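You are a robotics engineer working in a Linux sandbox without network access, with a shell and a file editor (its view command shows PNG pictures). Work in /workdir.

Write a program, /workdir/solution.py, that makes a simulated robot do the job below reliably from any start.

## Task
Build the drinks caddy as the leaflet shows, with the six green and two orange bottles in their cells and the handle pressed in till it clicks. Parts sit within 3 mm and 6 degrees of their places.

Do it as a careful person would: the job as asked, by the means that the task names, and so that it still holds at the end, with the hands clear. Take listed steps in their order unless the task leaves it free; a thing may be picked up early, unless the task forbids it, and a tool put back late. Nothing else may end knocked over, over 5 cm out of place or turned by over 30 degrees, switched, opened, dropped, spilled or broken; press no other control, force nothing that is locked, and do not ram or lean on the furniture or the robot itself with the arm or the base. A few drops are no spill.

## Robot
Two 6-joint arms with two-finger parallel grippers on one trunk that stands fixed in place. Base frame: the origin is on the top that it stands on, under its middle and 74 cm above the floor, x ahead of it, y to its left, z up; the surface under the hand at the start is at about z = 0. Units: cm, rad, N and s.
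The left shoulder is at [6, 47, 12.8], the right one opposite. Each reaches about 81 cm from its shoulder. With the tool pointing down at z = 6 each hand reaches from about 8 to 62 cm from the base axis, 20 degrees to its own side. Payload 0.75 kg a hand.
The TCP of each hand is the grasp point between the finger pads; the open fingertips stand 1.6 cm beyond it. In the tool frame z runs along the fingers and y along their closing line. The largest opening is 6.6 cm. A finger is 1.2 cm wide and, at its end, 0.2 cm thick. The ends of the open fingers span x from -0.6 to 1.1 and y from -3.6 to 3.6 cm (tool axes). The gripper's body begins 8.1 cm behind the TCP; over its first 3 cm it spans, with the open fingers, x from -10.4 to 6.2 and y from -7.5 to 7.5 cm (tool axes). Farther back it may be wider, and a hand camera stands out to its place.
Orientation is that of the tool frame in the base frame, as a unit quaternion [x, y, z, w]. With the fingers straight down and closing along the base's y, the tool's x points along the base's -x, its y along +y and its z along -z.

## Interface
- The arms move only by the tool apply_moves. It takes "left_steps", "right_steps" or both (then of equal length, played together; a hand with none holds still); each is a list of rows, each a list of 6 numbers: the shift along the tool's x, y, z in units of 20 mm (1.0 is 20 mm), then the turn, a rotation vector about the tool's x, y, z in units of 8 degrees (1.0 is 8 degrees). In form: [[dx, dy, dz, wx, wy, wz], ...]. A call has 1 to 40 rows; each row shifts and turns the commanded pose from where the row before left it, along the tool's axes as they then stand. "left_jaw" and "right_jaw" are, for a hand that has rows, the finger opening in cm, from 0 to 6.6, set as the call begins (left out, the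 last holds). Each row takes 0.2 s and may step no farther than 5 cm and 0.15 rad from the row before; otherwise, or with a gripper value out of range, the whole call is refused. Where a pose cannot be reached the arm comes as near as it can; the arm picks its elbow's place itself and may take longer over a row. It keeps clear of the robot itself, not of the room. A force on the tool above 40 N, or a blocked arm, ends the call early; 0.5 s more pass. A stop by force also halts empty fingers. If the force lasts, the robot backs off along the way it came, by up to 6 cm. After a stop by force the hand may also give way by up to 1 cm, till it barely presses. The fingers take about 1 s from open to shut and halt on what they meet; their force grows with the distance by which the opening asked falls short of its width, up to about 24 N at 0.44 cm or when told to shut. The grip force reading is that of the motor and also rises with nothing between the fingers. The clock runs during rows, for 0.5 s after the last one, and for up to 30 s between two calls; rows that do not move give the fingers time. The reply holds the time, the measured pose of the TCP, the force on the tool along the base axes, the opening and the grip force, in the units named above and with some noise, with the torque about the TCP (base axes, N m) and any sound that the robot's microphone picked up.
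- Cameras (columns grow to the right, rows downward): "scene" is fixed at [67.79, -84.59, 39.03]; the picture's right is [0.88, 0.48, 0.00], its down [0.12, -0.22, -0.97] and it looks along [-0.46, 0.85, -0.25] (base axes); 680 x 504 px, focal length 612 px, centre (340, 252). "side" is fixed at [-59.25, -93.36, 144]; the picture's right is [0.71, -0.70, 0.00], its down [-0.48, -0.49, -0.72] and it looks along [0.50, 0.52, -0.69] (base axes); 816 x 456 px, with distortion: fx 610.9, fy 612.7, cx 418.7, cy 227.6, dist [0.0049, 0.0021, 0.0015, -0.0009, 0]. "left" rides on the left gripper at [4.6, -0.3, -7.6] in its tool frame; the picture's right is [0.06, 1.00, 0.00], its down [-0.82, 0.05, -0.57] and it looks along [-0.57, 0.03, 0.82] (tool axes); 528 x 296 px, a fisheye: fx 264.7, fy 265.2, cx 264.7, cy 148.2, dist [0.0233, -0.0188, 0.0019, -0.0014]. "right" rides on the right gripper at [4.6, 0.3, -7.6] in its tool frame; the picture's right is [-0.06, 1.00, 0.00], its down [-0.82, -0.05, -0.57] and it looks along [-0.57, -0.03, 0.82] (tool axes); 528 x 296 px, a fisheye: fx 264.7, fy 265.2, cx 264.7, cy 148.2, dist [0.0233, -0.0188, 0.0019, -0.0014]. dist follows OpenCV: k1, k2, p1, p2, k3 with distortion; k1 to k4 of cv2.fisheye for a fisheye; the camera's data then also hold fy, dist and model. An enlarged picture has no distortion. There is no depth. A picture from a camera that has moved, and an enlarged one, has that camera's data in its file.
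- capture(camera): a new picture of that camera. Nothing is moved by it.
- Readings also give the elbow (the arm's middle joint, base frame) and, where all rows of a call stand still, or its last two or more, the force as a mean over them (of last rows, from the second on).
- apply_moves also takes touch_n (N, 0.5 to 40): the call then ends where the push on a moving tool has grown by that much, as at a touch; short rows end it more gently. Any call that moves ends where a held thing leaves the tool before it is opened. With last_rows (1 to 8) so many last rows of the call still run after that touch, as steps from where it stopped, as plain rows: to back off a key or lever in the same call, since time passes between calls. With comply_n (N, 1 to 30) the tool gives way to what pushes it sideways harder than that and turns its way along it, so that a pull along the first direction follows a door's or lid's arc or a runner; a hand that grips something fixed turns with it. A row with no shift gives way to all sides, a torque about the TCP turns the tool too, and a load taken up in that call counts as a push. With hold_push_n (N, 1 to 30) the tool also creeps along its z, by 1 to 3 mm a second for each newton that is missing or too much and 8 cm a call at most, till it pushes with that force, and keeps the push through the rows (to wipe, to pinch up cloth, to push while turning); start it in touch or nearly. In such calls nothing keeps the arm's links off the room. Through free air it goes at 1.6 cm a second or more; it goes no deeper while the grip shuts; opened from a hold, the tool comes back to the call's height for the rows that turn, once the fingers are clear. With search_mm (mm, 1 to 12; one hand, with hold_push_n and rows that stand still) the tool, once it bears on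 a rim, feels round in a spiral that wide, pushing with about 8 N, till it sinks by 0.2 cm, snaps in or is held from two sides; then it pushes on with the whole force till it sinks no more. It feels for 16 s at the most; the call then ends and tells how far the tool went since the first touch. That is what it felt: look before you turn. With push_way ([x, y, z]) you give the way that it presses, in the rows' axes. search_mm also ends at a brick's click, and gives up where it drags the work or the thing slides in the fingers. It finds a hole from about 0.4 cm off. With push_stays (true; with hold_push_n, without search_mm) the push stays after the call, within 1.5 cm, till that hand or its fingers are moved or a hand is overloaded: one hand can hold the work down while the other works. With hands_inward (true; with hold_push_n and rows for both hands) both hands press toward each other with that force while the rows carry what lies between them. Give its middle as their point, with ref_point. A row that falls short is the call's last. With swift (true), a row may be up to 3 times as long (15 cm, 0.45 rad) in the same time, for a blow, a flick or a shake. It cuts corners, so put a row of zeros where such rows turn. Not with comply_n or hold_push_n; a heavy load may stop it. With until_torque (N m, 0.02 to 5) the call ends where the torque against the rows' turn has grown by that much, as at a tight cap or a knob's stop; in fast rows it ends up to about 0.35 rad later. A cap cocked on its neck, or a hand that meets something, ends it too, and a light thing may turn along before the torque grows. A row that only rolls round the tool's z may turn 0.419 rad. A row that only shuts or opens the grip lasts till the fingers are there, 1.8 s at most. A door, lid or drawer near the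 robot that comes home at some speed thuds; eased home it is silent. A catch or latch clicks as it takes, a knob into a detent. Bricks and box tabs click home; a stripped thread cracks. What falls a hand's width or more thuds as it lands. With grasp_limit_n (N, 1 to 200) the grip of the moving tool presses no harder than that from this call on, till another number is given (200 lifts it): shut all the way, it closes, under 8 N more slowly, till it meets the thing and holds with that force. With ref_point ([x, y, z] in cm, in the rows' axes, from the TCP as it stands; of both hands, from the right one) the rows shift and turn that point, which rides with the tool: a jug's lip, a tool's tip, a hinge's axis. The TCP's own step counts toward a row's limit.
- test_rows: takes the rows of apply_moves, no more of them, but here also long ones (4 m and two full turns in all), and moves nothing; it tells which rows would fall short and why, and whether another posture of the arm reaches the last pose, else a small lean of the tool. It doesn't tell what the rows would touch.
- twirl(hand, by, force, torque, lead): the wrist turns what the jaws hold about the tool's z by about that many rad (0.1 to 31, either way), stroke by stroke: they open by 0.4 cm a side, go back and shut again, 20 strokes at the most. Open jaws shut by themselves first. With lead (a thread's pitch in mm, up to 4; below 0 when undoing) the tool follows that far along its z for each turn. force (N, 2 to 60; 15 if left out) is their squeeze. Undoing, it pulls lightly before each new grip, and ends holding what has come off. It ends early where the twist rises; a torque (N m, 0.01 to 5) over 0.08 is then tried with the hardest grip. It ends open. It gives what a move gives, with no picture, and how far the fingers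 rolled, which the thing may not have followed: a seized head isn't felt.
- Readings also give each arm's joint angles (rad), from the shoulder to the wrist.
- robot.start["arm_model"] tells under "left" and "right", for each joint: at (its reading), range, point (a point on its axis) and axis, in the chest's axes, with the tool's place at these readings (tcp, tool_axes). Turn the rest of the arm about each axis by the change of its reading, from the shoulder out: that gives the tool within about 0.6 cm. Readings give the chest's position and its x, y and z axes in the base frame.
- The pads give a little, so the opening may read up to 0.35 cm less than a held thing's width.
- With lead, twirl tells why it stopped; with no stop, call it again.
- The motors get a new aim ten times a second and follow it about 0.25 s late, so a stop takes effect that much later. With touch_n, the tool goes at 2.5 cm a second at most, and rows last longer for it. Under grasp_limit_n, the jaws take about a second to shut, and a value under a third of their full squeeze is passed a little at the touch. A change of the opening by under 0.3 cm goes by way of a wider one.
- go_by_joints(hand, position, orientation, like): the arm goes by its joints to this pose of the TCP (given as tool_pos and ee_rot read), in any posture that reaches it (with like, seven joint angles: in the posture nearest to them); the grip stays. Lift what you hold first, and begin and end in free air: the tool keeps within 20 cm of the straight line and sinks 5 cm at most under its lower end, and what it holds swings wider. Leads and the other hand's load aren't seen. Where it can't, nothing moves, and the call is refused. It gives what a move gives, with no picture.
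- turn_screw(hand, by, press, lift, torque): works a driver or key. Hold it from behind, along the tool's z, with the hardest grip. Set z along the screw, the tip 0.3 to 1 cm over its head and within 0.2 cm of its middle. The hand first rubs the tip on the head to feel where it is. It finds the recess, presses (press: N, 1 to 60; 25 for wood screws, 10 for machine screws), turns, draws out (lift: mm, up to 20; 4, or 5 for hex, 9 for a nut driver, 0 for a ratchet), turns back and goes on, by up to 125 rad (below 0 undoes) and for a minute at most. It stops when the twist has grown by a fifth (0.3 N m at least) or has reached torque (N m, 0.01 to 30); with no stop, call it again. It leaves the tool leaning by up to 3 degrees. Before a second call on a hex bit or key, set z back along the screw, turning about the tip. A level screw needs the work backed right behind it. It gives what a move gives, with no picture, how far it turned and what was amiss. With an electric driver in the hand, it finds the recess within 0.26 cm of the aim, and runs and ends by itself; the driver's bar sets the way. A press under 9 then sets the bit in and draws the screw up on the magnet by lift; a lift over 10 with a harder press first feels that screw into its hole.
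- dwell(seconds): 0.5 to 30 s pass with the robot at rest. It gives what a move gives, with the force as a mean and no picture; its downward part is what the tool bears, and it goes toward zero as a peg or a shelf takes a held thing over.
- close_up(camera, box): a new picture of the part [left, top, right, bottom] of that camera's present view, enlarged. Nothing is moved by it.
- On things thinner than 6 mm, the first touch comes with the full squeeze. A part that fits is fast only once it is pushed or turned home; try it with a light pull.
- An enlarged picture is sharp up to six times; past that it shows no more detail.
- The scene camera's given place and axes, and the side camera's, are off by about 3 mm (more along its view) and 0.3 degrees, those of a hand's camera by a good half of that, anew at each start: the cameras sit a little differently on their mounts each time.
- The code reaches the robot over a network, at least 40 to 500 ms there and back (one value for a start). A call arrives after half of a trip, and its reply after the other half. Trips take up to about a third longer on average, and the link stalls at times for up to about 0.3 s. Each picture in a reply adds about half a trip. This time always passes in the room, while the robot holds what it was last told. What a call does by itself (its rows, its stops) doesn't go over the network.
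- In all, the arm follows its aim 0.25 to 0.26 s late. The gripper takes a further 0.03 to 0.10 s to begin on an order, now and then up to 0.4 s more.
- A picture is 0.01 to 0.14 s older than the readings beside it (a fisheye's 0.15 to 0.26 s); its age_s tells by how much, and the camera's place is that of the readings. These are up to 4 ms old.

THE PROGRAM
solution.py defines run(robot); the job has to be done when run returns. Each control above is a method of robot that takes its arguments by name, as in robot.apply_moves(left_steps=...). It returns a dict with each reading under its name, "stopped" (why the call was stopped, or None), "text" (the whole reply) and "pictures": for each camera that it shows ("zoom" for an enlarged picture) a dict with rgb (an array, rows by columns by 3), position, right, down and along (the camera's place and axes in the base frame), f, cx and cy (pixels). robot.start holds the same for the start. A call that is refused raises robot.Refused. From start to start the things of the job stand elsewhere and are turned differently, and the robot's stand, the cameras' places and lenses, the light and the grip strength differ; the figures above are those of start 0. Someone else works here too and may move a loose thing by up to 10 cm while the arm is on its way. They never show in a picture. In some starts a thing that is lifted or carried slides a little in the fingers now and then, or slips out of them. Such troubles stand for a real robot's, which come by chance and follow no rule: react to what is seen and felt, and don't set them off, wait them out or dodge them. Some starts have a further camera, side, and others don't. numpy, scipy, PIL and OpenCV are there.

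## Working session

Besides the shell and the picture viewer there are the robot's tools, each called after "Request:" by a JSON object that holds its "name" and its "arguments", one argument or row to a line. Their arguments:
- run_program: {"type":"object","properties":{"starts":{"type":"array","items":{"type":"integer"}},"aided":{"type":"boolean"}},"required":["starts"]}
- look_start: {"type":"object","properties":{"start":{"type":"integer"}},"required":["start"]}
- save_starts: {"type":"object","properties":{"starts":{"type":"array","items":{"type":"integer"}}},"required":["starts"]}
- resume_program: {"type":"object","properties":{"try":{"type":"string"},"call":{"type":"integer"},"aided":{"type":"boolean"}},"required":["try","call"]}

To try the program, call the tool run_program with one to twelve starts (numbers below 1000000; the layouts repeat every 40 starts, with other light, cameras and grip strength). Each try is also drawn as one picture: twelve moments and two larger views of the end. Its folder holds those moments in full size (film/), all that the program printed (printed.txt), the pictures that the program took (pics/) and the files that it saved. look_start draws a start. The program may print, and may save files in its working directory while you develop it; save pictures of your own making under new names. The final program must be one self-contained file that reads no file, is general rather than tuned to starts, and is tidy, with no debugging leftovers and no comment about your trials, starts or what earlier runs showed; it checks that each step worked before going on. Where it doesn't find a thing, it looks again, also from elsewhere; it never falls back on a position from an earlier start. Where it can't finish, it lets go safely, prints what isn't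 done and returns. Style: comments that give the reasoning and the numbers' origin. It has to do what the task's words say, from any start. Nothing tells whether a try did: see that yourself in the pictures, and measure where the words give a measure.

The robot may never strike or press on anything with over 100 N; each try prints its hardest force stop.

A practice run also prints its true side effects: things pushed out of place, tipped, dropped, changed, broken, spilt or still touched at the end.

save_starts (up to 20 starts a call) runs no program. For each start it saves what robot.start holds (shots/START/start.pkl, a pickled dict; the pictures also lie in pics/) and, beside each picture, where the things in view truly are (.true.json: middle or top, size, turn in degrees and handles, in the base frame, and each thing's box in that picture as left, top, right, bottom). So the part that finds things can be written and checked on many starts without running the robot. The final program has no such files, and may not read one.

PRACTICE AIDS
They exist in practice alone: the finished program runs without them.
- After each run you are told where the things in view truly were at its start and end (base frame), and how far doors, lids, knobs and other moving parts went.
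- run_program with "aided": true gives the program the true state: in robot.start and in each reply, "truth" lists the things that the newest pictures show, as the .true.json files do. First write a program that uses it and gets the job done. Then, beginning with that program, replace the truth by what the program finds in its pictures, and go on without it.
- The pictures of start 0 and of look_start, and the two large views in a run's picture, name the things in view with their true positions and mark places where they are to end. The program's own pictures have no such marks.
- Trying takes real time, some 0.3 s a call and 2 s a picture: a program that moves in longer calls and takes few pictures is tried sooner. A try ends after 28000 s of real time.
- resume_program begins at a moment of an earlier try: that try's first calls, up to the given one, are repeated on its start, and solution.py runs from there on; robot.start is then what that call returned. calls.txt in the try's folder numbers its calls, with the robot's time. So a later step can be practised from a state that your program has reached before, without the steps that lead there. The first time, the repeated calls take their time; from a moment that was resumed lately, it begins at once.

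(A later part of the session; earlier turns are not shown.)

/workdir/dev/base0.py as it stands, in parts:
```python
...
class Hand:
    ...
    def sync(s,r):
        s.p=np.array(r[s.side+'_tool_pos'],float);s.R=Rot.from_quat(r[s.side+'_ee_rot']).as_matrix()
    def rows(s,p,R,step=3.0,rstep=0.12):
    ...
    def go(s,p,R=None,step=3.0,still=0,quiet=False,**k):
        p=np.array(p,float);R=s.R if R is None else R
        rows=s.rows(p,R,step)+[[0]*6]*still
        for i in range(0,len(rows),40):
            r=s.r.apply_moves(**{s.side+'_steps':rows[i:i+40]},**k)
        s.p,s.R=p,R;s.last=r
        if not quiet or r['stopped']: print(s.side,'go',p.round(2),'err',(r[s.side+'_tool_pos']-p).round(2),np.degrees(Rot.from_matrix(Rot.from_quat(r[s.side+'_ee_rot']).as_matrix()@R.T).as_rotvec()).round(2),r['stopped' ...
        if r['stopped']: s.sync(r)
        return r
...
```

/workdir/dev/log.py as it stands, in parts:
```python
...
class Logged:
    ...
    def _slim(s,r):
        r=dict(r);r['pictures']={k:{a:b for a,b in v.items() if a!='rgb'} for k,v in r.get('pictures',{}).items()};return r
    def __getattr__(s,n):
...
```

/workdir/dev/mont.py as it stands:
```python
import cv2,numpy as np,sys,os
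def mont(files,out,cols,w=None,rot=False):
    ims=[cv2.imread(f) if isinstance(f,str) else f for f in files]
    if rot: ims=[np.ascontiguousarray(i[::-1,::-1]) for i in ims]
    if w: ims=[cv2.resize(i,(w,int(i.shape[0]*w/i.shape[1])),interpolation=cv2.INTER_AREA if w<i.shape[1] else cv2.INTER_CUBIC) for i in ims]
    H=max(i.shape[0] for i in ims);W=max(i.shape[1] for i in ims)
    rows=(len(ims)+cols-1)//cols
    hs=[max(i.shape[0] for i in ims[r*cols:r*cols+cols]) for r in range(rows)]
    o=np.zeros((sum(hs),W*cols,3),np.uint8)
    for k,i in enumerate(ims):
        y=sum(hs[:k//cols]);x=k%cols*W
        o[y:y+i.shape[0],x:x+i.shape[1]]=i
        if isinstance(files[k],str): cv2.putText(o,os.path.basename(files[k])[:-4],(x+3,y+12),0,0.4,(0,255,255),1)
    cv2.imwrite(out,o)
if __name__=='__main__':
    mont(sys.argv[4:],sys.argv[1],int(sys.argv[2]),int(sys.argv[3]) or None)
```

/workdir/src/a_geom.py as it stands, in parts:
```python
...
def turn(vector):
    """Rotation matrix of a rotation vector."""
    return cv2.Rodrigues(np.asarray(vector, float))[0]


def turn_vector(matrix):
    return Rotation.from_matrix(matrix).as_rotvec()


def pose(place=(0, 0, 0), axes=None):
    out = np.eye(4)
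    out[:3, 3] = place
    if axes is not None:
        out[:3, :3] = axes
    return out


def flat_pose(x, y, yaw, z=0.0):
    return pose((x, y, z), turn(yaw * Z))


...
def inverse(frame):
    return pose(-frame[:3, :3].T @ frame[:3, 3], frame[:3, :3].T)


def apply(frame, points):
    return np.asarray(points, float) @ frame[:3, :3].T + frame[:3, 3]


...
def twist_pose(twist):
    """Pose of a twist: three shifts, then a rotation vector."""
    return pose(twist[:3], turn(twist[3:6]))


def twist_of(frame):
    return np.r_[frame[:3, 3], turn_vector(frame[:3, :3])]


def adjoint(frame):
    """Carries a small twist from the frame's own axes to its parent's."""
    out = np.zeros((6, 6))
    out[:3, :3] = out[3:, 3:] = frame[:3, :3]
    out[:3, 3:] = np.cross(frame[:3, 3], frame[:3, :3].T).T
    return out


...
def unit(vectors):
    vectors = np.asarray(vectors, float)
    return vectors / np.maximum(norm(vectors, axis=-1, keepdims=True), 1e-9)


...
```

View /workdir/view/a.png

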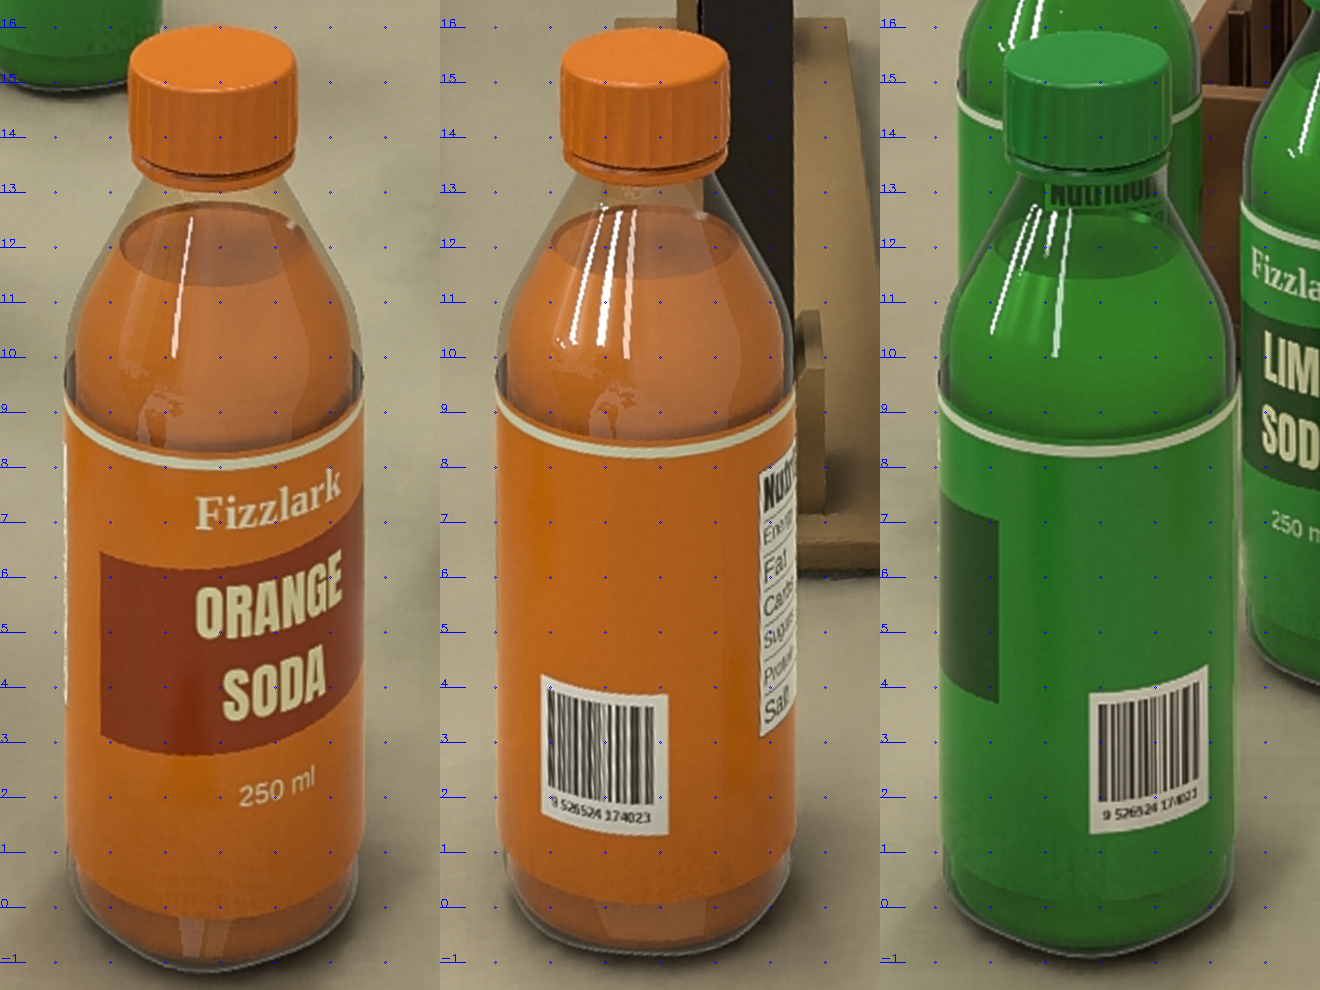

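```bash
cd /workdir; cat > src/b_shapes.py <<'E'


# --------------------------------------------------------------------------
# The shapes of the things, measured in enlarged pictures. Each has its origin
# in the middle of its foot, x along its length and z up.
# --------------------------------------------------------------------------

BOARD = 0.8                     # caddy walls and floor, base plates of the holders
RIM = 7.0                       # height of the caddy
PLATE_HEIGHT = 7.0              # a divider
PLATE_THICKNESS = 0.6
LONG_HALF, SHORT_HALF = 12.45, 6.05
PITCH = 6.4                     # from cell to cell
RACK_PLACES = (9.0, -9.0, -3.0, 3.0)    # y in the rack: the long divider, the short ones
BOTTLE_HEIGHT, BOTTLE_RADIUS, CAP_RADIUS = 15.2, 2.7, 1.5
HANDLE_HEIGHT = 20.7
BAR_LEVEL = 19.6                # middle of the handle's bar over its feet
BAR_WIDTH = 1.8
LEG_X = 13.85                   # middle of a handle leg and of a socket
SOCKET_FLOOR = 2.0
EDGE_STEP = 0.2                 # spacing of the points on a modelled edge


def box(x, y, z, colour, bevel=0.06, drawn=True):
    """A box from three ranges; one that is not drawn only hides and blocks."""
    limits = np.sort(np.array([x, y, z], float), axis=1)
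    return limits[:, 0], limits[:, 1], colour, bevel, drawn


class Outline:
    """Points on the edges of a shape as one eye sees them."""

    def __init__(self, points, along, outward, contour, edge, colour):
        self.points, self.along, self.outward = points, along, outward
        self.contour, self.edge, self.colour = contour, edge, colour

    def __getitem__(self, keep):
        return Outline(*(field[keep] for field in vars(self).values()))

    def __len__(self):
        return len(self.points)

    def __add__(self, other):
        return Outline(*map(np.concatenate, zip(vars(self).values(), vars(other).values())))


class Edges:
    """Rounded edges, each between two faces."""

    def __init__(self, edges):
        """edges: (points, normal of one face, normal of the other, bevel, colour)."""
        self.points = np.vstack([e[0] for e in edges])
        self.face_a, self.face_b = (
            np.vstack([np.broadcast_to(unit(e[k]), e[0].shape) for e in edges]) for k in (1, 2))
        counts = [len(e[0]) for e in edges]
        self.bevel = np.repeat([e[3] for e in edges], counts)[:, None]
        self.colour = np.repeat([e[4] for e in edges], counts)
        self.edge = np.repeat(np.arange(len(edges)), counts)
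        self.along = unit(np.cross(self.face_a, self.face_b))

    def outline(self, eye):
        to_eye = unit(eye - self.points)
        facing = np.sort([(to_eye * self.face_a).sum(1), (to_eye * self.face_b).sum(1)], axis=0)
        corner = self.face_a + self.face_b
        outward = unit(np.cross(self.along, to_eye))
        outward *= np.where((outward * corner).sum(1) < 0, -1, 1)[:, None]
        contour = facing[0] < 0
        # A rounded edge shows where the ray grazes it, or else in its middle.
        bulge = np.where(contour[:, None], outward, unit(corner))
        points = self.points + self.bevel * (bulge - corner)
        # Beside a face seen nearly edge on, a crease merges with the contour.
        keep = (facing[1] > 0) & (contour | (facing[0] > 0.12))
        return Outline(points, self.along, outward, contour, self.edge, self.colour)[keep]


def line_points(first, last):
    first, last = np.asarray(first, float), np.asarray(last, float)
    count = max(1, int(norm(last - first) / EDGE_STEP))
    return first + (np.arange(count)[:, None] + 0.5) / count * (last - first)


class BoxShape:
    """A thing made of boxes."""

    def __init__(self, boxes):
        self.low = np.array([b[0] for b in boxes])
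        self.high = np.array([b[1] for b in boxes])
        self.colours = [b[2] for b in boxes]
        self.middle = (self.low.min(0) + self.high.max(0)) / 2
        self.radius = norm(self.high.max(0) - self.middle)
        edges = []
        for (low, high, colour, bevel, drawn), axis, sign_a, sign_b in itertools.product(
                boxes, range(3), (-1, 1), (-1, 1)):
            along, face_a, face_b = np.roll(np.eye(3), -axis, axis=0) * [[1], [sign_a], [sign_b]]
            half = (high - low) / 2
            middle = low + half * (1 + face_a + face_b)
            points = line_points(middle - along * half, middle + along * half)
            # Where another box joins on, there is no edge.
            joined = np.minimum(self.distance(points + 0.04 * face_a - 0.02 * face_b),
                                self.distance(points + 0.04 * face_b - 0.02 * face_a)) < 0
            if drawn and not joined.all():
                edges.append((points[~joined], face_a, face_b, bevel, colour))
        self.edges = Edges(edges) if edges else None

    def outline(self, eye):
        outline = self.edges.outline(eye)
        return outline[~self.hides(eye, outline.points, shrink=0.07, spare=0.5)]

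    def distance(self, points):
        """Signed distance from the surface."""
        points = points[..., None, :]
        beyond = np.maximum(self.low - points, points - self.high)
        return (norm(np.maximum(beyond, 0), axis=-1) + np.minimum(beyond.max(-1), 0)).min(-1)

    def hides(self, eye, points, shrink=0.0, spare=0.1):
        """Which points lie behind the shape, by more than the spare length."""
        ray = (points - eye)[:, None, :] + 1e-9
        near, far = (self.low + shrink - eye) / ray, (self.high - shrink - eye) / ray
        enter, leave = np.minimum(near, far).max(2), np.maximum(near, far).min(2)
        return ((enter < leave) & (leave > 0) & (enter < 1 - spare / norm(ray, axis=2))).any(1)


class BottleShape:
    """A bottle; its glass hardly shows, so label, drink and cap are outlined."""

    DRUMS = np.array([(BOTTLE_RADIUS, 0.0, 10.6), (2.35, 10.6, 11.7), (1.9, 11.7, 12.6),
                      (CAP_RADIUS, 12.6, BOTTLE_HEIGHT)])          # radius, foot, top
    SIDES = (((2.71, 1.4), (2.71, 8.8)), ((2.4, 10.5), (1.85, 11.7)),
             ((CAP_RADIUS, 13.8), (CAP_RADIUS, 15.1)))             # (radius, z) to (radius, z)
    middle = np.array([0, 0, BOTTLE_HEIGHT / 2])
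    radius = 8.1

    def __init__(self, colour):
        self.colour = colour
        edges = []
        for radius, level, face, bevel in ((CAP_RADIUS, BOTTLE_HEIGHT, Z, 0.12), (2.5, 0.2, -Z, 0.3)):
            angles = np.linspace(0, 2 * np.pi, 4 * int(1.6 * radius / EDGE_STEP), endpoint=False)
            for arc in np.split(angles, 4):
                radial = np.c_[np.cos(arc), np.sin(arc), 0 * arc]
                edges.append((radius * radial + level * Z, radial, face, bevel, colour))
        self.edges = Edges(edges)

    def outline(self, eye):
        outline = self.edges.outline(eye)
        for number, (((r0, z0), (r1, z1)), sign) in enumerate(itertools.product(self.SIDES, (-1, 1))):
            # The ray grazes a cone along one of its straight lines.
            slope = (r1 - r0) / (z1 - z0)
            cosine = (r0 + slope * (eye[2] - z0)) / max(norm(eye[:2]), 1e-6)
            if abs(cosine) < 0.9:
                angle = np.arctan2(eye[1], eye[0]) + sign * np.arccos(cosine)
                radial = np.array([np.cos(angle), np.sin(angle), 0])
                points = line_points(r0 * radial + z0 * Z, r1 * radial + z1 * Z)
                count = len(points)
                outline += Outline(points, np.tile(unit(slope * radial + Z), (count, 1)),
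                                   np.tile(unit(radial - slope * Z), (count, 1)), np.ones(count, bool),
                                   np.full(count, 8 + number), np.full(count, self.colour))
        return outline[~self.hides(eye, outline.points, shrink=0.3, spare=0.8)]

    def distance(self, points):
        radius, foot, top = self.DRUMS.T
        across = norm(points[..., :2], axis=-1)[..., None] - radius
        along = np.maximum(foot - points[..., 2:], points[..., 2:] - top)
        return (np.hypot(np.maximum(across, 0), np.maximum(along, 0))
                + np.minimum(np.maximum(across, along), 0)).min(-1)

    def hides(self, eye, points, shrink=0.0, spare=0.1):
        radius, foot, top = self.DRUMS.T
        ray = points - eye + 1e-9
        flat = (ray[:, :2] ** 2).sum(1)[:, None]
        nearest = -(ray[:, :2] @ eye[:2])[:, None] / flat
        chord = nearest ** 2 - (eye[:2] @ eye[:2] - (radius - shrink) ** 2) / flat
        half = np.sqrt(np.maximum(chord, 0))
        lower, upper = (foot + shrink - eye[2]) / ray[:, 2:], (top - shrink - eye[2]) / ray[:, 2:]
        enter = np.maximum(nearest - half, np.minimum(lower, upper))
        leave = np.minimum(nearest + half, np.maximum(lower, upper))
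        return ((enter < leave) & (leave > 0) & (enter < 1 - spare / norm(ray, axis=1)[:, None])).any(1)


def caddy_shape():
    """An open box, 25 x 12.2 inside, with pairs of ribs for the dividers and a socket at each end."""
    boxes = [box((-13.3, 13.3), (-6.9, 6.9), (0, BOARD), "brown")]
    wall = (BOARD, RIM)
    for s in (-1, 1):
        boxes += [box((-13.3, 13.3), (6.1 * s, 6.9 * s), wall, "brown"),
                  box((12.5 * s, 13.3 * s), (-6.1, 6.1), wall, "brown"),
                  box((13.3 * s, 14.7 * s), (-1.35, 1.35), (SOCKET_FLOOR - 0.3, RIM), "black", 0.03)]
        for rib in (np.array([0.35, 0.75]), np.array([-0.35, -0.75])):
            boxes.append(box((12.1 * s, 12.5 * s), rib, wall, "brown", drawn=False))
            boxes += [box(x + rib, (5.7 * s, 6.1 * s), wall, "brown", drawn=False) for x in (-PITCH, 0, PITCH)]
    return BoxShape(boxes)


def divider_shape(half, slots, slots_up):
    """A plate with slots 0.7 wide through half its height."""
    thick = (-PLATE_THICKNESS / 2, PLATE_THICKNESS / 2)
    lower, upper = (0, PLATE_HEIGHT / 2), (PLATE_HEIGHT / 2, PLATE_HEIGHT)
    cuts = np.r_[-half, np.add.outer(slots, (-0.35, 0.35)).ravel(), half].reshape(-1, 2)
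    return BoxShape([box((-half, half), thick, lower if slots_up else upper, "wood")]
                    + [box(x, thick, upper if slots_up else lower, "wood") for x in cuts])


def rack_shape():
    pegs = [box((x - 0.8, x + 0.8), (y + 0.38 * s, y + 0.98 * s), (BOARD, 2.6), "wood", drawn=False)
            for x, y, s in itertools.product((-4.2, 4.2), RACK_PLACES, (-1, 1))]
    return BoxShape([box((-7, 7), (-11, 11), (0, BOARD), "wood")] + pegs)


def handle_shape():
    legs = [box((s * (LEG_X - 0.5), s * (LEG_X + 0.5)), (-1, 1), (0, HANDLE_HEIGHT), "black") for s in (-1, 1)]
    half = BAR_WIDTH / 2
    return BoxShape(legs + [box((0.5 - LEG_X, LEG_X - 0.5), (-half, half),
                                (BAR_LEVEL - half, BAR_LEVEL + half), "wood", 0.4)])


def stand_shape():
    cheeks = [box((x - 1.5, x + 1.5), (1.08 * s, 1.88 * s), (BOARD, 4.0), "wood", drawn=False)
              for x, s in itertools.product((-LEG_X, LEG_X), (-1, 1))]
    return BoxShape([box((-16.5, 16.5), (-3.5, 3.5), (0, BOARD), "wood")] + cheeks)
E
cat > src/c_view.py <<'E'


# --------------------------------------------------------------------------
# Pictures, and fitting a shape's outline to the edges in one
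# --------------------------------------------------------------------------

class Lens:
    """Maps points in a camera's frame (right, down, along) to pixels."""

    def __init__(self, picture):
        self.height, self.width = picture["rgb"].shape[:2]
        self.focus = np.array([picture["f"], picture.get("fy", picture["f"])])
        # The given centre counts from a pixel's corner, arrays from its middle.
        self.centre = np.array([picture["cx"], picture["cy"]]) - 0.5
        self.model = picture.get("model")
        self.dist = picture.get("dist")

    def project(self, points):
        depth = np.maximum(points[..., 2:], 1e-3)
        flat = points[..., :2] / depth
        if self.model == "fisheye":
            radius = np.maximum(norm(flat, axis=-1, keepdims=True), 1e-9)
            angle = np.arctan(radius)
            flat = flat * angle / radius * np.polyval(np.r_[self.dist[::-1], 1], angle ** 2)
        elif self.dist is not None:
            k1, k2, p1, p2, k3 = self.dist
            flat = np.clip(flat, -2, 2)
            square = (flat ** 2).sum(-1, keepdims=True)
            skew = np.array([p2, p1])
            flat = flat * (np.polyval([k3, k2, k1, 1], square) + 2 * (flat @ skew)[..., None]) + square * skew
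        return flat * self.focus + self.centre

    def shows(self, pixels, border=3):
        return ((pixels >= border) & (pixels < np.array([self.width, self.height]) - 1 - border)).all(-1)


def sample(image, pixels):
    """Values of an image at an M x N x 2 array of pixel positions."""
    return cv2.remap(image, np.ascontiguousarray(pixels, np.float32), None, cv2.INTER_LINEAR,
                     borderMode=cv2.BORDER_REPLICATE)


def ramp(values, zero, one):
    return np.clip((values - zero) / (one - zero), 0, 1)


def tints(rgb):
    """Log ratios red/green and green/blue, which shade and exposure leave alone."""
    logs = np.log(rgb + 6.0)
    return logs[..., :2] - logs[..., 1:]


class Picture:
    """A picture with maps of how well each pixel suits each colour."""

    def __init__(self, picture, table_tint):
        self.lens = Lens(picture)
        self.rgb = cv2.GaussianBlur(np.asarray(picture["rgb"], np.float32), (0, 0), 0.7)
        grey = self.rgb.mean(2)
        self.bright = np.percentile(grey[::4, ::4], 92)
        # Tints count from the table's, which takes out the camera's colour cast.
        red, yellow = np.moveaxis(tints(self.rgb) - np.float32(table_tint), 2, 0)
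        light = grey / self.bright
        self.colours = {
            "green": ramp(-red, 0.2, 0.45),
            "orange": ramp(red, 0.3, 0.45) * ramp(red + yellow, 0.7, 1.0),
            "brown": ramp(red, 0.1, 0.22) * ramp(red + yellow, 1.3, 0.95),
            "wood": ramp(red + yellow, 0.06, 0.2) * ramp(red, 0.4, 0.25) * ramp(red, -0.08, 0.0),
            "black": ramp(light, 0.55, 0.35) * ramp(np.abs(red), 0.35, 0.2),
        }

    def edges_across(self, pixels, normals, outline, reach, stride):
        """Looks for edges along each normal, up to reach steps of stride pixels either way.

        Gives, for each point and step, how clear an edge there is (0 to 1) and its offset in pixels.
        """
        steps = np.arange(-reach - 2, reach + 3) * stride
        line = pixels[:, None] + steps[:, None] * normals[:, None]
        aside = normals[:, None, ::-1] * [1, -1] * max(stride, 1.2)
        rgb = self.rgb if stride <= 1 else cv2.GaussianBlur(self.rgb, (0, 0), 0.5 * stride)
        left, middle, right = (sample(rgb, line + k * aside) for k in (-1, 0, 1))
        profile = (left + middle + right) / 3
        slope = norm(profile[:, 2:] - profile[:, :-2], axis=2)
        before, here, after = slope[:, :-2], slope[:, 1:-1], slope[:, 2:]
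        peak = (here >= before) & (here > after)
        offsets = steps[2:-2] + stride * peak * (before - after) / np.minimum(2 * (before + after) - 4 * here, -1e-6)
        # Clear means a step of a tenth in brightness, running the way the model's edge runs.
        contrast = (here / (norm(profile[:, 2:-2], axis=2) + 0.3 * self.bright)) ** 2
        crossing = norm(left - right, axis=2)[:, 2:-2] / (here + 1e-6)
        clear = peak * contrast / (contrast + 0.045 ** 2) * ramp(crossing, 0.9, 0.4)
        for colour in set(outline.colour):
            mine = outline.colour == colour
            suits = sample(self.colours[colour], line[mine])
            inside = np.maximum(suits[:, :-4], suits[:, 1:-3])
            outside = np.maximum(suits[:, 4:], suits[:, 3:-1])
            clear[mine] *= 0.1 + 0.9 * np.where(outline.contour[mine, None], inside, np.minimum(inside, outside))
        return clear, offsets


class Trace:
    """A shape's visible outline at one pose in a picture, and how it moves with that pose."""

    def __init__(self, lens, shape, placed, hidden, spacing=4.0):
        outline = shape.outline(inverse(placed)[:3, 3])
        outline = outline[lens.shows(lens.project(apply(placed, outline.points)))]
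        pixels = lens.project(apply(placed, outline.points))
        motion = np.stack([lens.project(apply(placed, outline.points + 0.01 * axis)) - pixels
                           for axis in (X, Y, Z)], axis=2) / 0.01
        along = np.einsum("npk,nk->np", motion, outline.along)
        # Thin the points out to an even spacing in the picture.
        marks = np.cumsum(norm(along, axis=1)) * EDGE_STEP // spacing
        keep = np.flatnonzero(np.diff(marks, prepend=0) > 0)
        keep = keep[~hidden(outline.points[keep])]
        self.outline, self.pixels, motion = outline[keep], pixels[keep], motion[keep]
        normals = unit(along[keep, ::-1] * [1, -1])
        gain = np.einsum("np,npk->nk", normals, motion)
        sign = np.where((gain * self.outline.outward).sum(1) < 0, -1, 1)[:, None]
        self.normals, gain = normals * sign, gain * sign
        self.scale = norm(gain, axis=1)                         # pixels per cm
        self.jacobian = np.c_[gain, np.cross(self.outline.points, gain)]

    def weights(self, found):
        """Inverse variances; the points of one edge share a bias, so they count as about two."""
        count = np.bincount(self.outline.edge, found)[self.outline.edge]
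        bias = np.hypot(0.3, self.scale * np.where(self.outline.contour, 0.015, 0.03))
        return found / (0.4 ** 2 + count * bias ** 2 / 2)


class Match:
    """The pose that a picture gives a shape, with the information it holds on it."""

    def __init__(self, placed, information, pull, support, count):
        self.placed, self.information, self.pull = placed, information, pull
        self.support, self.count = support, count


def nearest_edges(clear, offsets, expected, width):
    """For each point, the clearest edge near its expected offset: weight and offset."""
    weight = clear * np.exp(-0.5 * ((offsets - expected[:, None]) / width[:, None]) ** 2)
    best = weight.argmax(1)[:, None]
    return np.take_along_axis(weight, best, 1)[:, 0], np.take_along_axis(offsets, best, 1)[:, 0]


def settle(trace, clear, offsets, twist, prior, prior_twist, widths):
    """Least squares on the nearest edges, with a tolerance that narrows from pass to pass."""
    for width in widths:
        found, target = nearest_edges(clear, offsets, trace.jacobian @ twist, np.hypot(width, 0.03 * trace.scale))
        weighted = trace.jacobian.T * trace.weights(found)
        information = weighted @ trace.jacobian
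        twist = np.linalg.solve(information + prior, weighted @ target + prior @ prior_twist)
    return twist, found, information, weighted @ target


def likely_twists(picture, trace, spread, rng, draws=1500):
    """Searches the whole spread of a pose for the places where most of the outline lies on edges.

    Each draw pins the least certain point to one of the edges near it, which
    narrows down the other points, and goes on so till all are pinned.
    """
    jacobian, prior = trace.jacobian, np.linalg.inv(spread)
    sigma = np.sqrt(np.einsum("nk,kl,nl->n", jacobian, spread, jacobian))
    span = 3 * np.percentile(sigma, 90) + 3
    stride = max(1.0, span / 50)
    reach = int(span / stride)
    clear, offsets = picture.edges_across(trace.pixels, trace.normals, trace.outline, reach, stride)
    soft = np.pad(cv2.GaussianBlur(clear, (7, 1), 1.2), ((0, 0), (1, 1)))
    best = [np.zeros(6)]
    for _ in range(6):
        twists, left = np.zeros((draws // 6, 6)), spread.copy()
        for _ in range(9):
            variance = np.einsum("nk,kl,nl->n", jacobian, left, jacobian)
            point = np.argmax(variance * rng.random(len(variance)) ** 2 * clear.max(1))
            total = variance[point] + (0.7 * stride) ** 2
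            gap = offsets[point] - (twists @ jacobian[point])[:, None]
            odds = np.cumsum((clear[point] ** 2 + 0.002) * np.exp(-0.5 * gap ** 2 / total) + 1e-30, axis=1)
            chosen = (odds < rng.random((len(odds), 1)) * odds[:, -1:]).sum(1)
            gain = left @ jacobian[point] / total
            twists += gap[np.arange(len(gap)), chosen][:, None] * gain
            left -= np.outer(gain, gain) * total
        columns = np.clip(np.rint(twists @ jacobian.T / stride).astype(int) + reach + 1, 0, 2 * reach + 2)
        best += list(twists[np.argsort(-soft[np.arange(len(soft)), columns].sum(1))[:2]])
    results = [settle(trace, clear, offsets, twist, prior, np.zeros(6), stride * np.array([2.5, 1.8, 1.2]))[:2]
               for twist in best]
    results.sort(key=lambda r: 0.5 * r[0] @ prior @ r[0] - r[1].sum())
    distinct = []
    for twist, _ in results:
        if all(np.abs(jacobian @ (twist - other)).max() > 3 * stride for other in distinct):
            distinct.append(twist)
    return distinct[:3], stride


def match_outline(picture, shape, expected, spread, hidden):
    """Fits a shape near its expected pose in the camera's frame; None if too little of it is in view.

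    spread is the covariance of that pose in the shape's own axes, and hidden
    tells which points of the shape lie behind other things.
    """
    trace = Trace(picture.lens, shape, expected, hidden)
    if len(trace.pixels) < 12:
        return None
    prior = np.linalg.inv(spread)
    starts, stride = likely_twists(picture, trace, spread, np.random.default_rng(0))
    best, best_score = None, -np.inf
    for twist in starts:
        placed = expected
        for widths in ((3.0 * stride, 2.0 * stride, 1.5), (1.8, 1.2, 1.0)):
            placed = placed @ twist_pose(twist)
            trace = Trace(picture.lens, shape, placed, hidden)
            if len(trace.pixels) < 12:
                break
            clear, offsets = picture.edges_across(trace.pixels, trace.normals, trace.outline, int(2.5 * widths[0]), 1.0)
            back = twist_of(inverse(placed) @ expected)
            twist, found, information, pull = settle(trace, clear, offsets, np.zeros(6), prior, back, widths)
        else:
            score = (found - 0.2).sum() - 0.5 * (twist - back) @ prior @ (twist - back)
            if score > best_score:
                best_score = score
                best = Match(placed @ twist_pose(twist), information, pull - information @ twist,
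                             found.mean(), len(found))
    return best
E
cat > dev/common.py <<'E'
import sys,os,glob,json,pickle,time
sys.path.insert(0,'/workdir/dev')
for _f in sorted(glob.glob('/workdir/src/*.py')): exec(compile(open(_f).read(),_f,'exec'))
from mont import mont
np.set_printoptions(precision=2,suppress=True,linewidth=170)
def load_run(d):
    L=pickle.load(open(d+'/log.pkl','rb'));fs=sorted(glob.glob(d+'/pics/*.png'),key=lambda f:int(os.path.basename(f).split('_')[0]))
    for c,p in L[0][2]['pictures'].items(): p['file']=f'{d}/pics/000_{c}.png'
    fs=[f for f in fs if not os.path.basename(f).startswith('000_')];k=0
    for n,a,r in L[1:]:
        for c,p in r['pictures'].items():
            if k<len(fs):
                assert fs[k].endswith(c+'.png'),(fs[k],c);p['file']=fs[k]
            k+=1
    return L
def with_rgb(p):
    p=dict(p);p['rgb']=np.ascontiguousarray(cv2.imread(p['file'])[...,::-1]);return p
def cam_pose(p):
    U,_,V=np.linalg.svd(np.c_[p['right'],p['down'],p['along']]);return pose(p['position'],U@V)
nothing=lambda P:np.zeros(len(P),bool)
def draw(im,lens,shape,placed,hidden=nothing,col=(255,0,255),k=1):
    t=Trace(lens,shape,placed,hidden,4.0)
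    for p in t.pixels: cv2.circle(im,tuple(np.rint(((p+.5)*k-.5)*16).astype(int)),8,col,-1,cv2.LINE_AA,4)
E
cat > dev/cal1.py <<'E'
from common import *
C=caddy_shape()
def tt(p):
    rgb=cv2.GaussianBlur(p['rgb'].astype('f'),(0,0),2);g=rgb.mean(2);t=tints(rgb)[g>np.percentile(g,65)];return np.median(t,0)
for run in sys.argv[1:]:
    L=load_run('runs/'+run);t=[t for t in L[0][2]['truth'] if 'drinks' in t['name']][0]
    W=flat_pose(*t['centre'][:2],t['yaw']*DEG);out=[];ims=[];t0=time.time()
    tint={h:np.median([tt(with_rgb(r['pictures'][h])) for n,a,r in L if h in r['pictures']],0) for h in('left','right')}
    fm={h:cv2.dilate((np.percentile([with_rgb(r['pictures'][h])['rgb'].max(2) for n,a,r in L if h in r['pictures']],80,axis=0)<65).astype('u1'),np.ones((7,7))) for h in('left','right')}
    prev=None
    for n,a,r in L[1:]:
        if n=='apply_moves': prev,last=(last if prev else r),r
        if n!='capture': continue
        h=a['camera'];p=with_rgb(r['pictures'][h]);pic=Picture(p,tint[h]);cam=cam_pose(p)
        tool=pose(last[h+'_tool_pos'],Rotation.from_quat(last[h+'_ee_rot']).as_matrix())
        A=adjoint(inverse(W)@tool);S=A@np.diag([.6,.6,.6,3.5*DEG,3.5*DEG,3.5*DEG])**2@A.T
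        m=match_outline(pic,C,inverse(cam)@W,S,nothing)
        if m is None: continue
        for k in(4,50):
            pl=m.placed
            def hid(P):
                q=pic.lens.project(apply(pl,P)).astype(int);return fm[h][q[:,1].clip(0,295),q[:,0].clip(0,527)]>0
            m=match_outline(pic,C,pl,S/k,hid) or m
        true=W@inverse(m.placed)
        out.append(dict(h=h,cam=cam,true=true,tool=tool,q=last[h+'_joint angles'],q0=prev[h+'_joint angles'],F=last.get(h+'_mean force'),M=last[h+'_torque'],sup=m.support,n=m.count,info=m.information,W=W,pic=r['pictures'][h],placed=m.placed,tint=tint[h]))
        im=p['rgb'][...,::-1].copy();draw(im,pic.lens,C,m.placed,hid);cv2.putText(im,f'{m.support:.2f} {m.count}',(5,290),0,.6,(0,255,255));ims.append(im)
    print(run,time.time()-t0,np.array([o['sup'] for o in out]))
    pickle.dump(out,open(f'dev/cal_{run}.pkl','wb'));mont(ims[::7][:12],f'view/cal_{run}.png',3)
E
python3 dev/cal1.py 006_start0 006_start9 006_start10
```

```text
006_start0 14.307522773742676 [0.65 0.82 0.78 0.83 0.72 0.76 0.75 0.72 0.72 0.73 0.7  0.83 0.68 0.82 0.67 0.77 0.77 0.74 0.74 0.73 0.77 0.69 0.77 0.79 0.72 0.77 0.86 0.73 0.71 0.72 0.88 0.79 0.68
 0.87 0.87 0.78 0.83 0.68 0.72 0.66 0.71 0.71 0.74 0.64 0.76 0.82 0.73 0.8  0.79 0.82 0.64 0.81 0.76 0.77 0.76 0.61 0.87 0.69 0.71 0.69 0.7  0.63 0.63 0.72 0.63 0.85
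 0.7  0.73 0.78 0.78 0.65 0.73 0.74 0.69 0.65 0.8  0.77 0.76 0.76 0.75]
006_start9 13.117454528808594 [0.47 0.56 0.76 0.62 0.58 0.68 0.74 0.8  0.81 0.81 0.75 0.65 0.84 0.66 0.85 0.58 0.83 0.64 0.65 0.67 0.86 0.61 0.78 0.62 0.84 0.73 0.5  0.68 0.7  0.69 0.86 0.55 0.75
 0.73 0.67 0.64 0.53 0.64 0.63 0.63 0.65 0.8  0.65 0.8  0.53 0.73 0.82 0.81 0.81 0.8  0.59 0.67 0.55 0.58 0.59 0.66 0.72 0.69 0.68 0.68 0.73 0.79 0.6  0.68 0.83 0.62
 0.67 0.72 0.69 0.7  0.58 0.71 0.78 0.74 0.65 0.84 0.85 0.84 0.85 0.83]
006_start10 14.27399492263794 [0.81 0.84 0.65 0.85 0.74 0.69 0.77 0.68 0.66 0.67 0.71 0.59 0.65 0.87 0.79 0.78 0.75 0.73 0.74 0.74 0.71 0.64 0.76 0.74 0.74 0.77 0.84 0.72 0.71 0.7  0.77 0.75 0.83
 0.82 0.77 0.72 0.85 0.85 0.88 0.85 0.84 0.78 0.85 0.82 0.76 0.75 0.8  0.73 0.71 0.79 0.75 0.86 0.74 0.56 0.77 0.79 0.76 0.76 0.77 0.78 0.85 0.48 0.83 0.83 0.69 0.72
 0.78 0.61 0.58 0.54 0.77 0.73 0.8  0.79 0.8  0.78 0.77 0.54 0.5  0.5 ]
```

View /workdir/view/cal_006_start9.png

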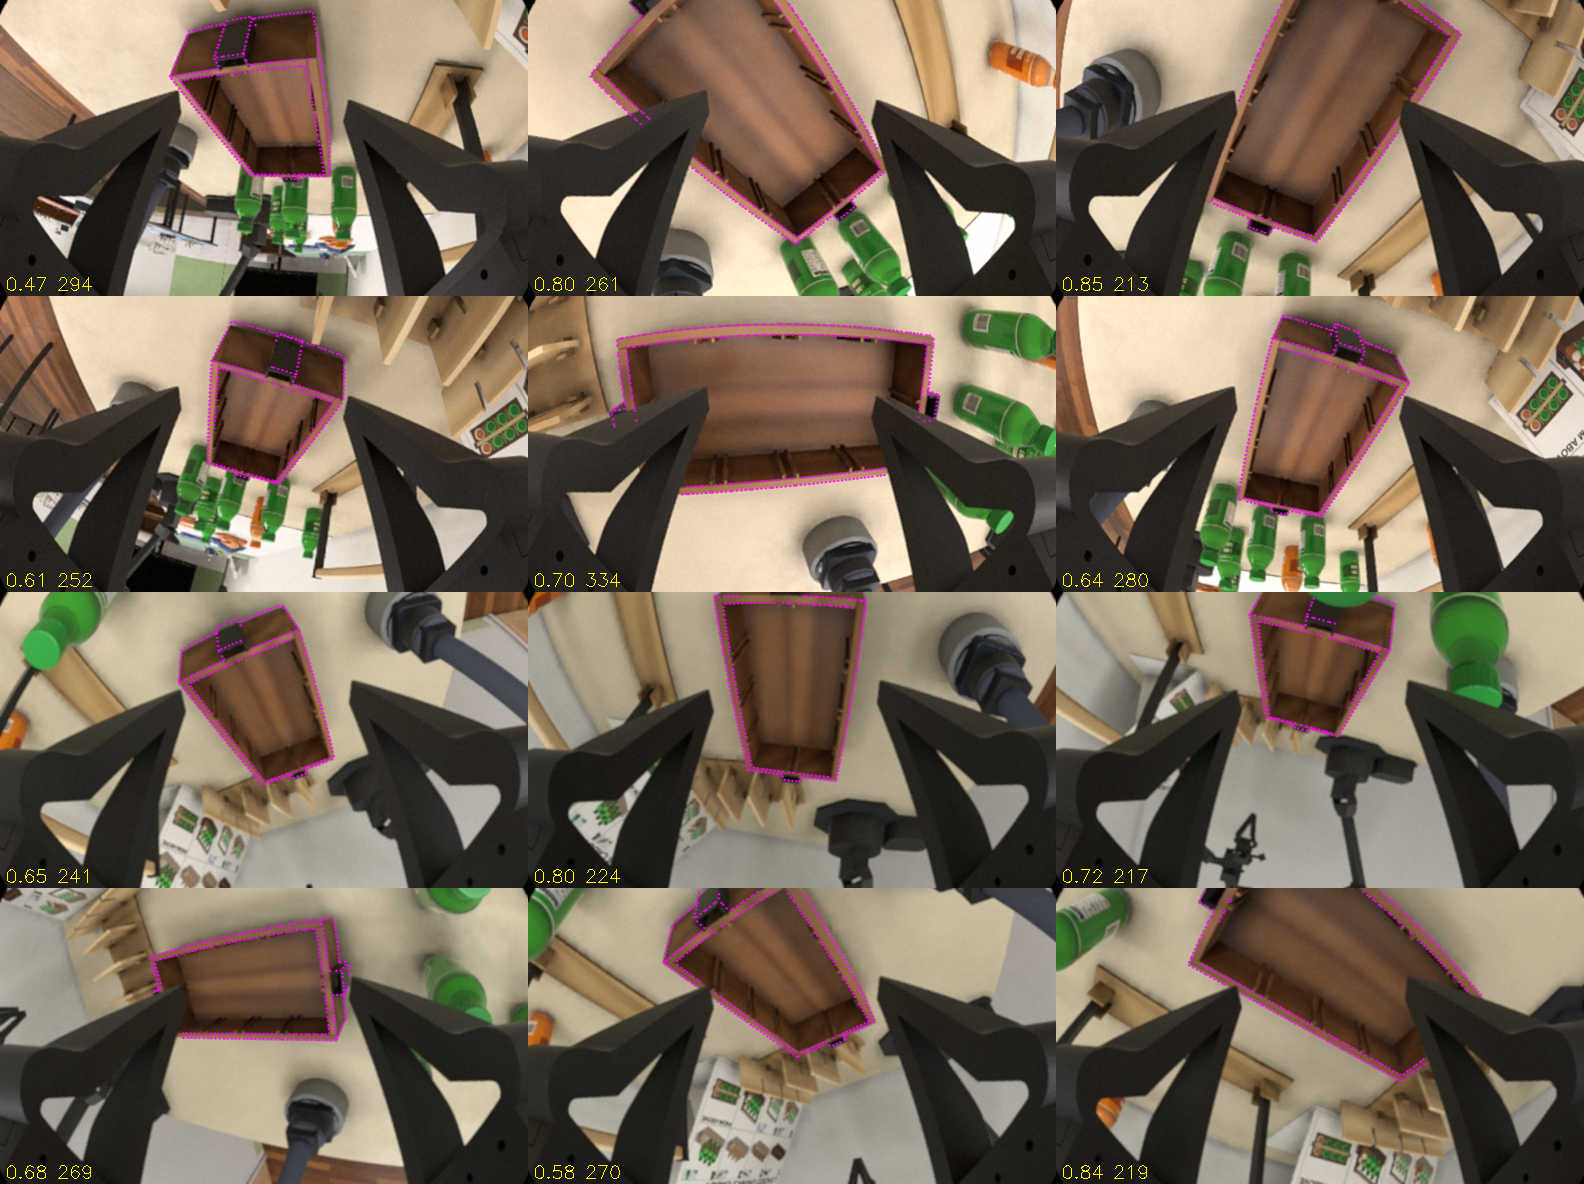

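```bash
cd /workdir; cat > dev/dims.py <<'E'
from common import *
def dims(shape,items,fixed,width=2.0,show=True):
    """items: (Picture, placed, hidden). Least squares on every distinct coordinate of the shape's edges."""
    E=shape.edges;keys={};per={}
    for e in np.unique(E.edge):
        i=np.flatnonzero(E.edge==e)[0];per[e]=[]
        for f in(E.face_a[i],E.face_b[i]):
            ax=int(np.abs(f).argmax());v=E.points[i,ax];k=('xyz'[ax],round(float(abs(v)),2),str(E.colour[i]))
            per[e].append((keys.setdefault(k,len(keys)),ax,np.sign(v) if ax<2 else 1))
    n=len(keys)+1;d=np.zeros(n);D=[]
    for pic,pl,hid in items:
        t=Trace(pic.lens,shape,pl,hid,3.0)
        if len(t.pixels)<20: continue
        cl,of=pic.edges_across(t.pixels,t.normals,t.outline,int(6+.3*t.scale.max()),1.0)
        B=np.zeros((len(cl),n))
        for j,e in enumerate(t.outline.edge):
            for k,ax,s in per[e]: B[j,k]+=s*t.jacobian[j,ax]
        g=sample(pic.rgb,t.pixels[:,None]+t.normals[:,None]*np.array([-2,2])[:,None]).mean(2)
        B[:,-1]=np.tanh(np.log(g[:,0]+5)-np.log(g[:,1]+5))
        D.append([t,cl,of,B,np.zeros(6)])
    for it in range(12):
        H=np.diag([1e8 if k[:2] in fixed else 1/.3**2 for k in keys]+[1.]);b=np.zeros(n);bk=[]
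        for t,cl,of,B,tw in D:
            f,tg=nearest_edges(cl,of,t.jacobian@tw+B@d,np.hypot(1,.1*t.scale)*(width if it<4 else 0.8));w=t.weights(f)
            J=t.jacobian;Hi=np.linalg.inv(J.T*w@J+np.diag([1,1,1,400,400,400]));JB=J.T*w@B;Jr=J.T*w@tg
            H+=B.T*w@B-JB.T@Hi@JB;b+=B.T*w@tg-JB.T@Hi@Jr;bk.append((Hi,JB,Jr))
        d=np.linalg.solve(H,b)
        for x,(Hi,JB,Jr) in zip(D,bk): x[4]=Hi@(Jr-JB@d)
    s=np.sqrt(np.diag(np.linalg.inv(H)))
    print('; '.join(f'{k[0]}{k[1]}{k[2][:2]}->{k[1]+d[i]:.3f}({s[i]:.3f})' for k,i in sorted(keys.items())),'| dark bias px %.2f'%d[-1],len(D))
if __name__=='__main__':
    items=[]
    for f in glob.glob('dev/cal_*.pkl'):
        for o in pickle.load(open(f,'rb')):
            if o['sup']>.6: items.append((Picture(with_rgb(o['pic']),o['tint']),o['placed'],nothing))
    dims(caddy_shape(),items[::2],[('y',6.9),('z',0.0)])
E
python3 dev/dims.py
```

```text
x12.5br->12.537(0.006); x13.3br->13.298(0.006); x14.7bl->14.652(0.006); y1.35bl->1.307(0.003); y6.1br->6.121(0.003); y6.9br->6.900(0.000); z0.0br->0.000(0.000); z1.7bl->2.208(0.022); z7.0bl->6.820(0.015); z7.0br->6.341(0.015) | dark bias px 0.14 109
```

```bash
cd /workdir; sed -i 's/^RIM = 7.0  .*/RIM = 6.4                       # top of the caddy'"'"'s walls\nSOCKET_TOP = 7.0/; s/box((13.3 \* s, 14.7 \* s), (-1.35, 1.35), (SOCKET_FLOOR - 0.3, RIM)/box((13.3 * s, 14.68 * s), (-1.33, 1.33), (2.2, SOCKET_TOP)/' src/b_shapes.py
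python3 dev/cal1.py 006_start0 006_start9 006_start10 | cut -c1-120 | grep start; python3 dev/dims.py
cat > dev/cal2.py <<'E'
from common import *
for f in sorted(glob.glob('dev/cal_*.pkl')):
    O=pickle.load(open(f,'rb'))
    for h in('left','right'):
        o_=[o for o in O if o['h']==h and o['sup']>.6]
        E=[]
        for o in o_:
            mount=inverse(o['tool'])@o['cam'];T=o['true']@inverse(mount)
            q1=o['q'][0]*(1 if h=='right' else -1);Rz=turn(q1*Z)
            E.append(np.r_[Rz.T@(T[:3,3]-o['tool'][:3,3]),Rz.T@turn_vector(T[:3,:3]@o['tool'][:3,:3].T)/DEG,twist_of(inverse(o['tool'])@T)*np.r_[1,1,1,[1/DEG]*3]])
        E=np.array(E);print(f[8:-4],h,len(E),'\n mean',E.mean(0),'\n std ',E.std(0))
E
python3 dev/cal2.py
```

```text
006_start0 13.340618133544922 [0.68 0.87 0.86 0.89 0.79 0.79 0.77 0.74 0.74 0.74 0.74 0.82 0.72 0.84 0.71 0.84 0.77 0.74
006_start9 13.087804794311523 [0.59 0.57 0.75 0.65 0.61 0.67 0.75 0.79 0.76 0.76 0.69 0.67 0.85 0.72 0.83 0.6  0.8  0.65
006_start10 14.52344799041748 [0.83 0.82 0.75 0.85 0.77 0.7  0.83 0.7  0.68 0.7  0.85 0.71 0.75 0.84 0.75 0.81 0.77 0.71
x12.5br->12.511(0.006); x13.3bl->13.290(0.007); x13.3br->13.296(0.005); x14.68bl->14.680(0.006); y1.33bl->1.311(0.003); y6.1br->6.112(0.003); y6.9br->6.900(0.000); z0.0br->0.000(0.000); z2.2bl->2.177(0.019); z6.4br->6.259(0.013); z7.0bl->6.597(0.013) | dark bias px -0.10 119
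006_start0 left 40 
 mean [-0.41  0.27  0.   -2.31  1.28 -4.04  0.03  0.1  -0.06  1.52  0.25  3.75] 
 std  [0.22 0.3  0.19 0.83 0.73 0.6  0.38 0.49 0.14 1.84 2.1  0.82]
006_start0 right 40 
 mean [-0.14  0.1   0.02  1.32  0.26  1.77  0.12  0.28 -0.07 -0.88  0.04 -1.38] 
 std  [0.2  0.24 0.26 0.5  0.73 0.51 0.12 0.21 0.21 1.32 1.13 0.53]
006_start10 left 40 
 mean [ 0.41 -0.55  0.55 -1.94 -1.84  1.04 -0.43 -0.14 -0.54  0.17 -1.39 -1.07] 
 std  [0.23 0.21 0.2  0.61 0.69 0.37 0.36 0.49 0.19 2.11 1.21 0.39]
006_start10 right 40 
 mean [ 0.8  -0.09 -0.65 -4.02  0.36 -1.6  -0.63 -0.35  0.78  3.38  0.75  0.9 ] 
 std  [0.26 0.26 0.39 0.51 0.45 0.95 0.3  0.29 0.22 1.01 2.18 1.27]
006_start9 left 37 
 mean [-0.29  0.38  0.05  0.02  1.08  1.83  0.22  0.09 -0.06  0.31  0.92 -1.83] 
 std  [0.23 0.36 0.26 1.35 0.75 0.35 0.38 0.45 0.27 1.02 1.27 0.35]
006_start9 right 40 
 mean [-0.35 -0.55 -0.17 -0.23  1.35 -0.75  0.26 -0.39  0.05  0.21  1.53  0.86] 
 std  [0.19 0.35 0.26 1.26 0.65 0.25 0.41 0.49 0.24 0.93 0.68 0.3 ]
```

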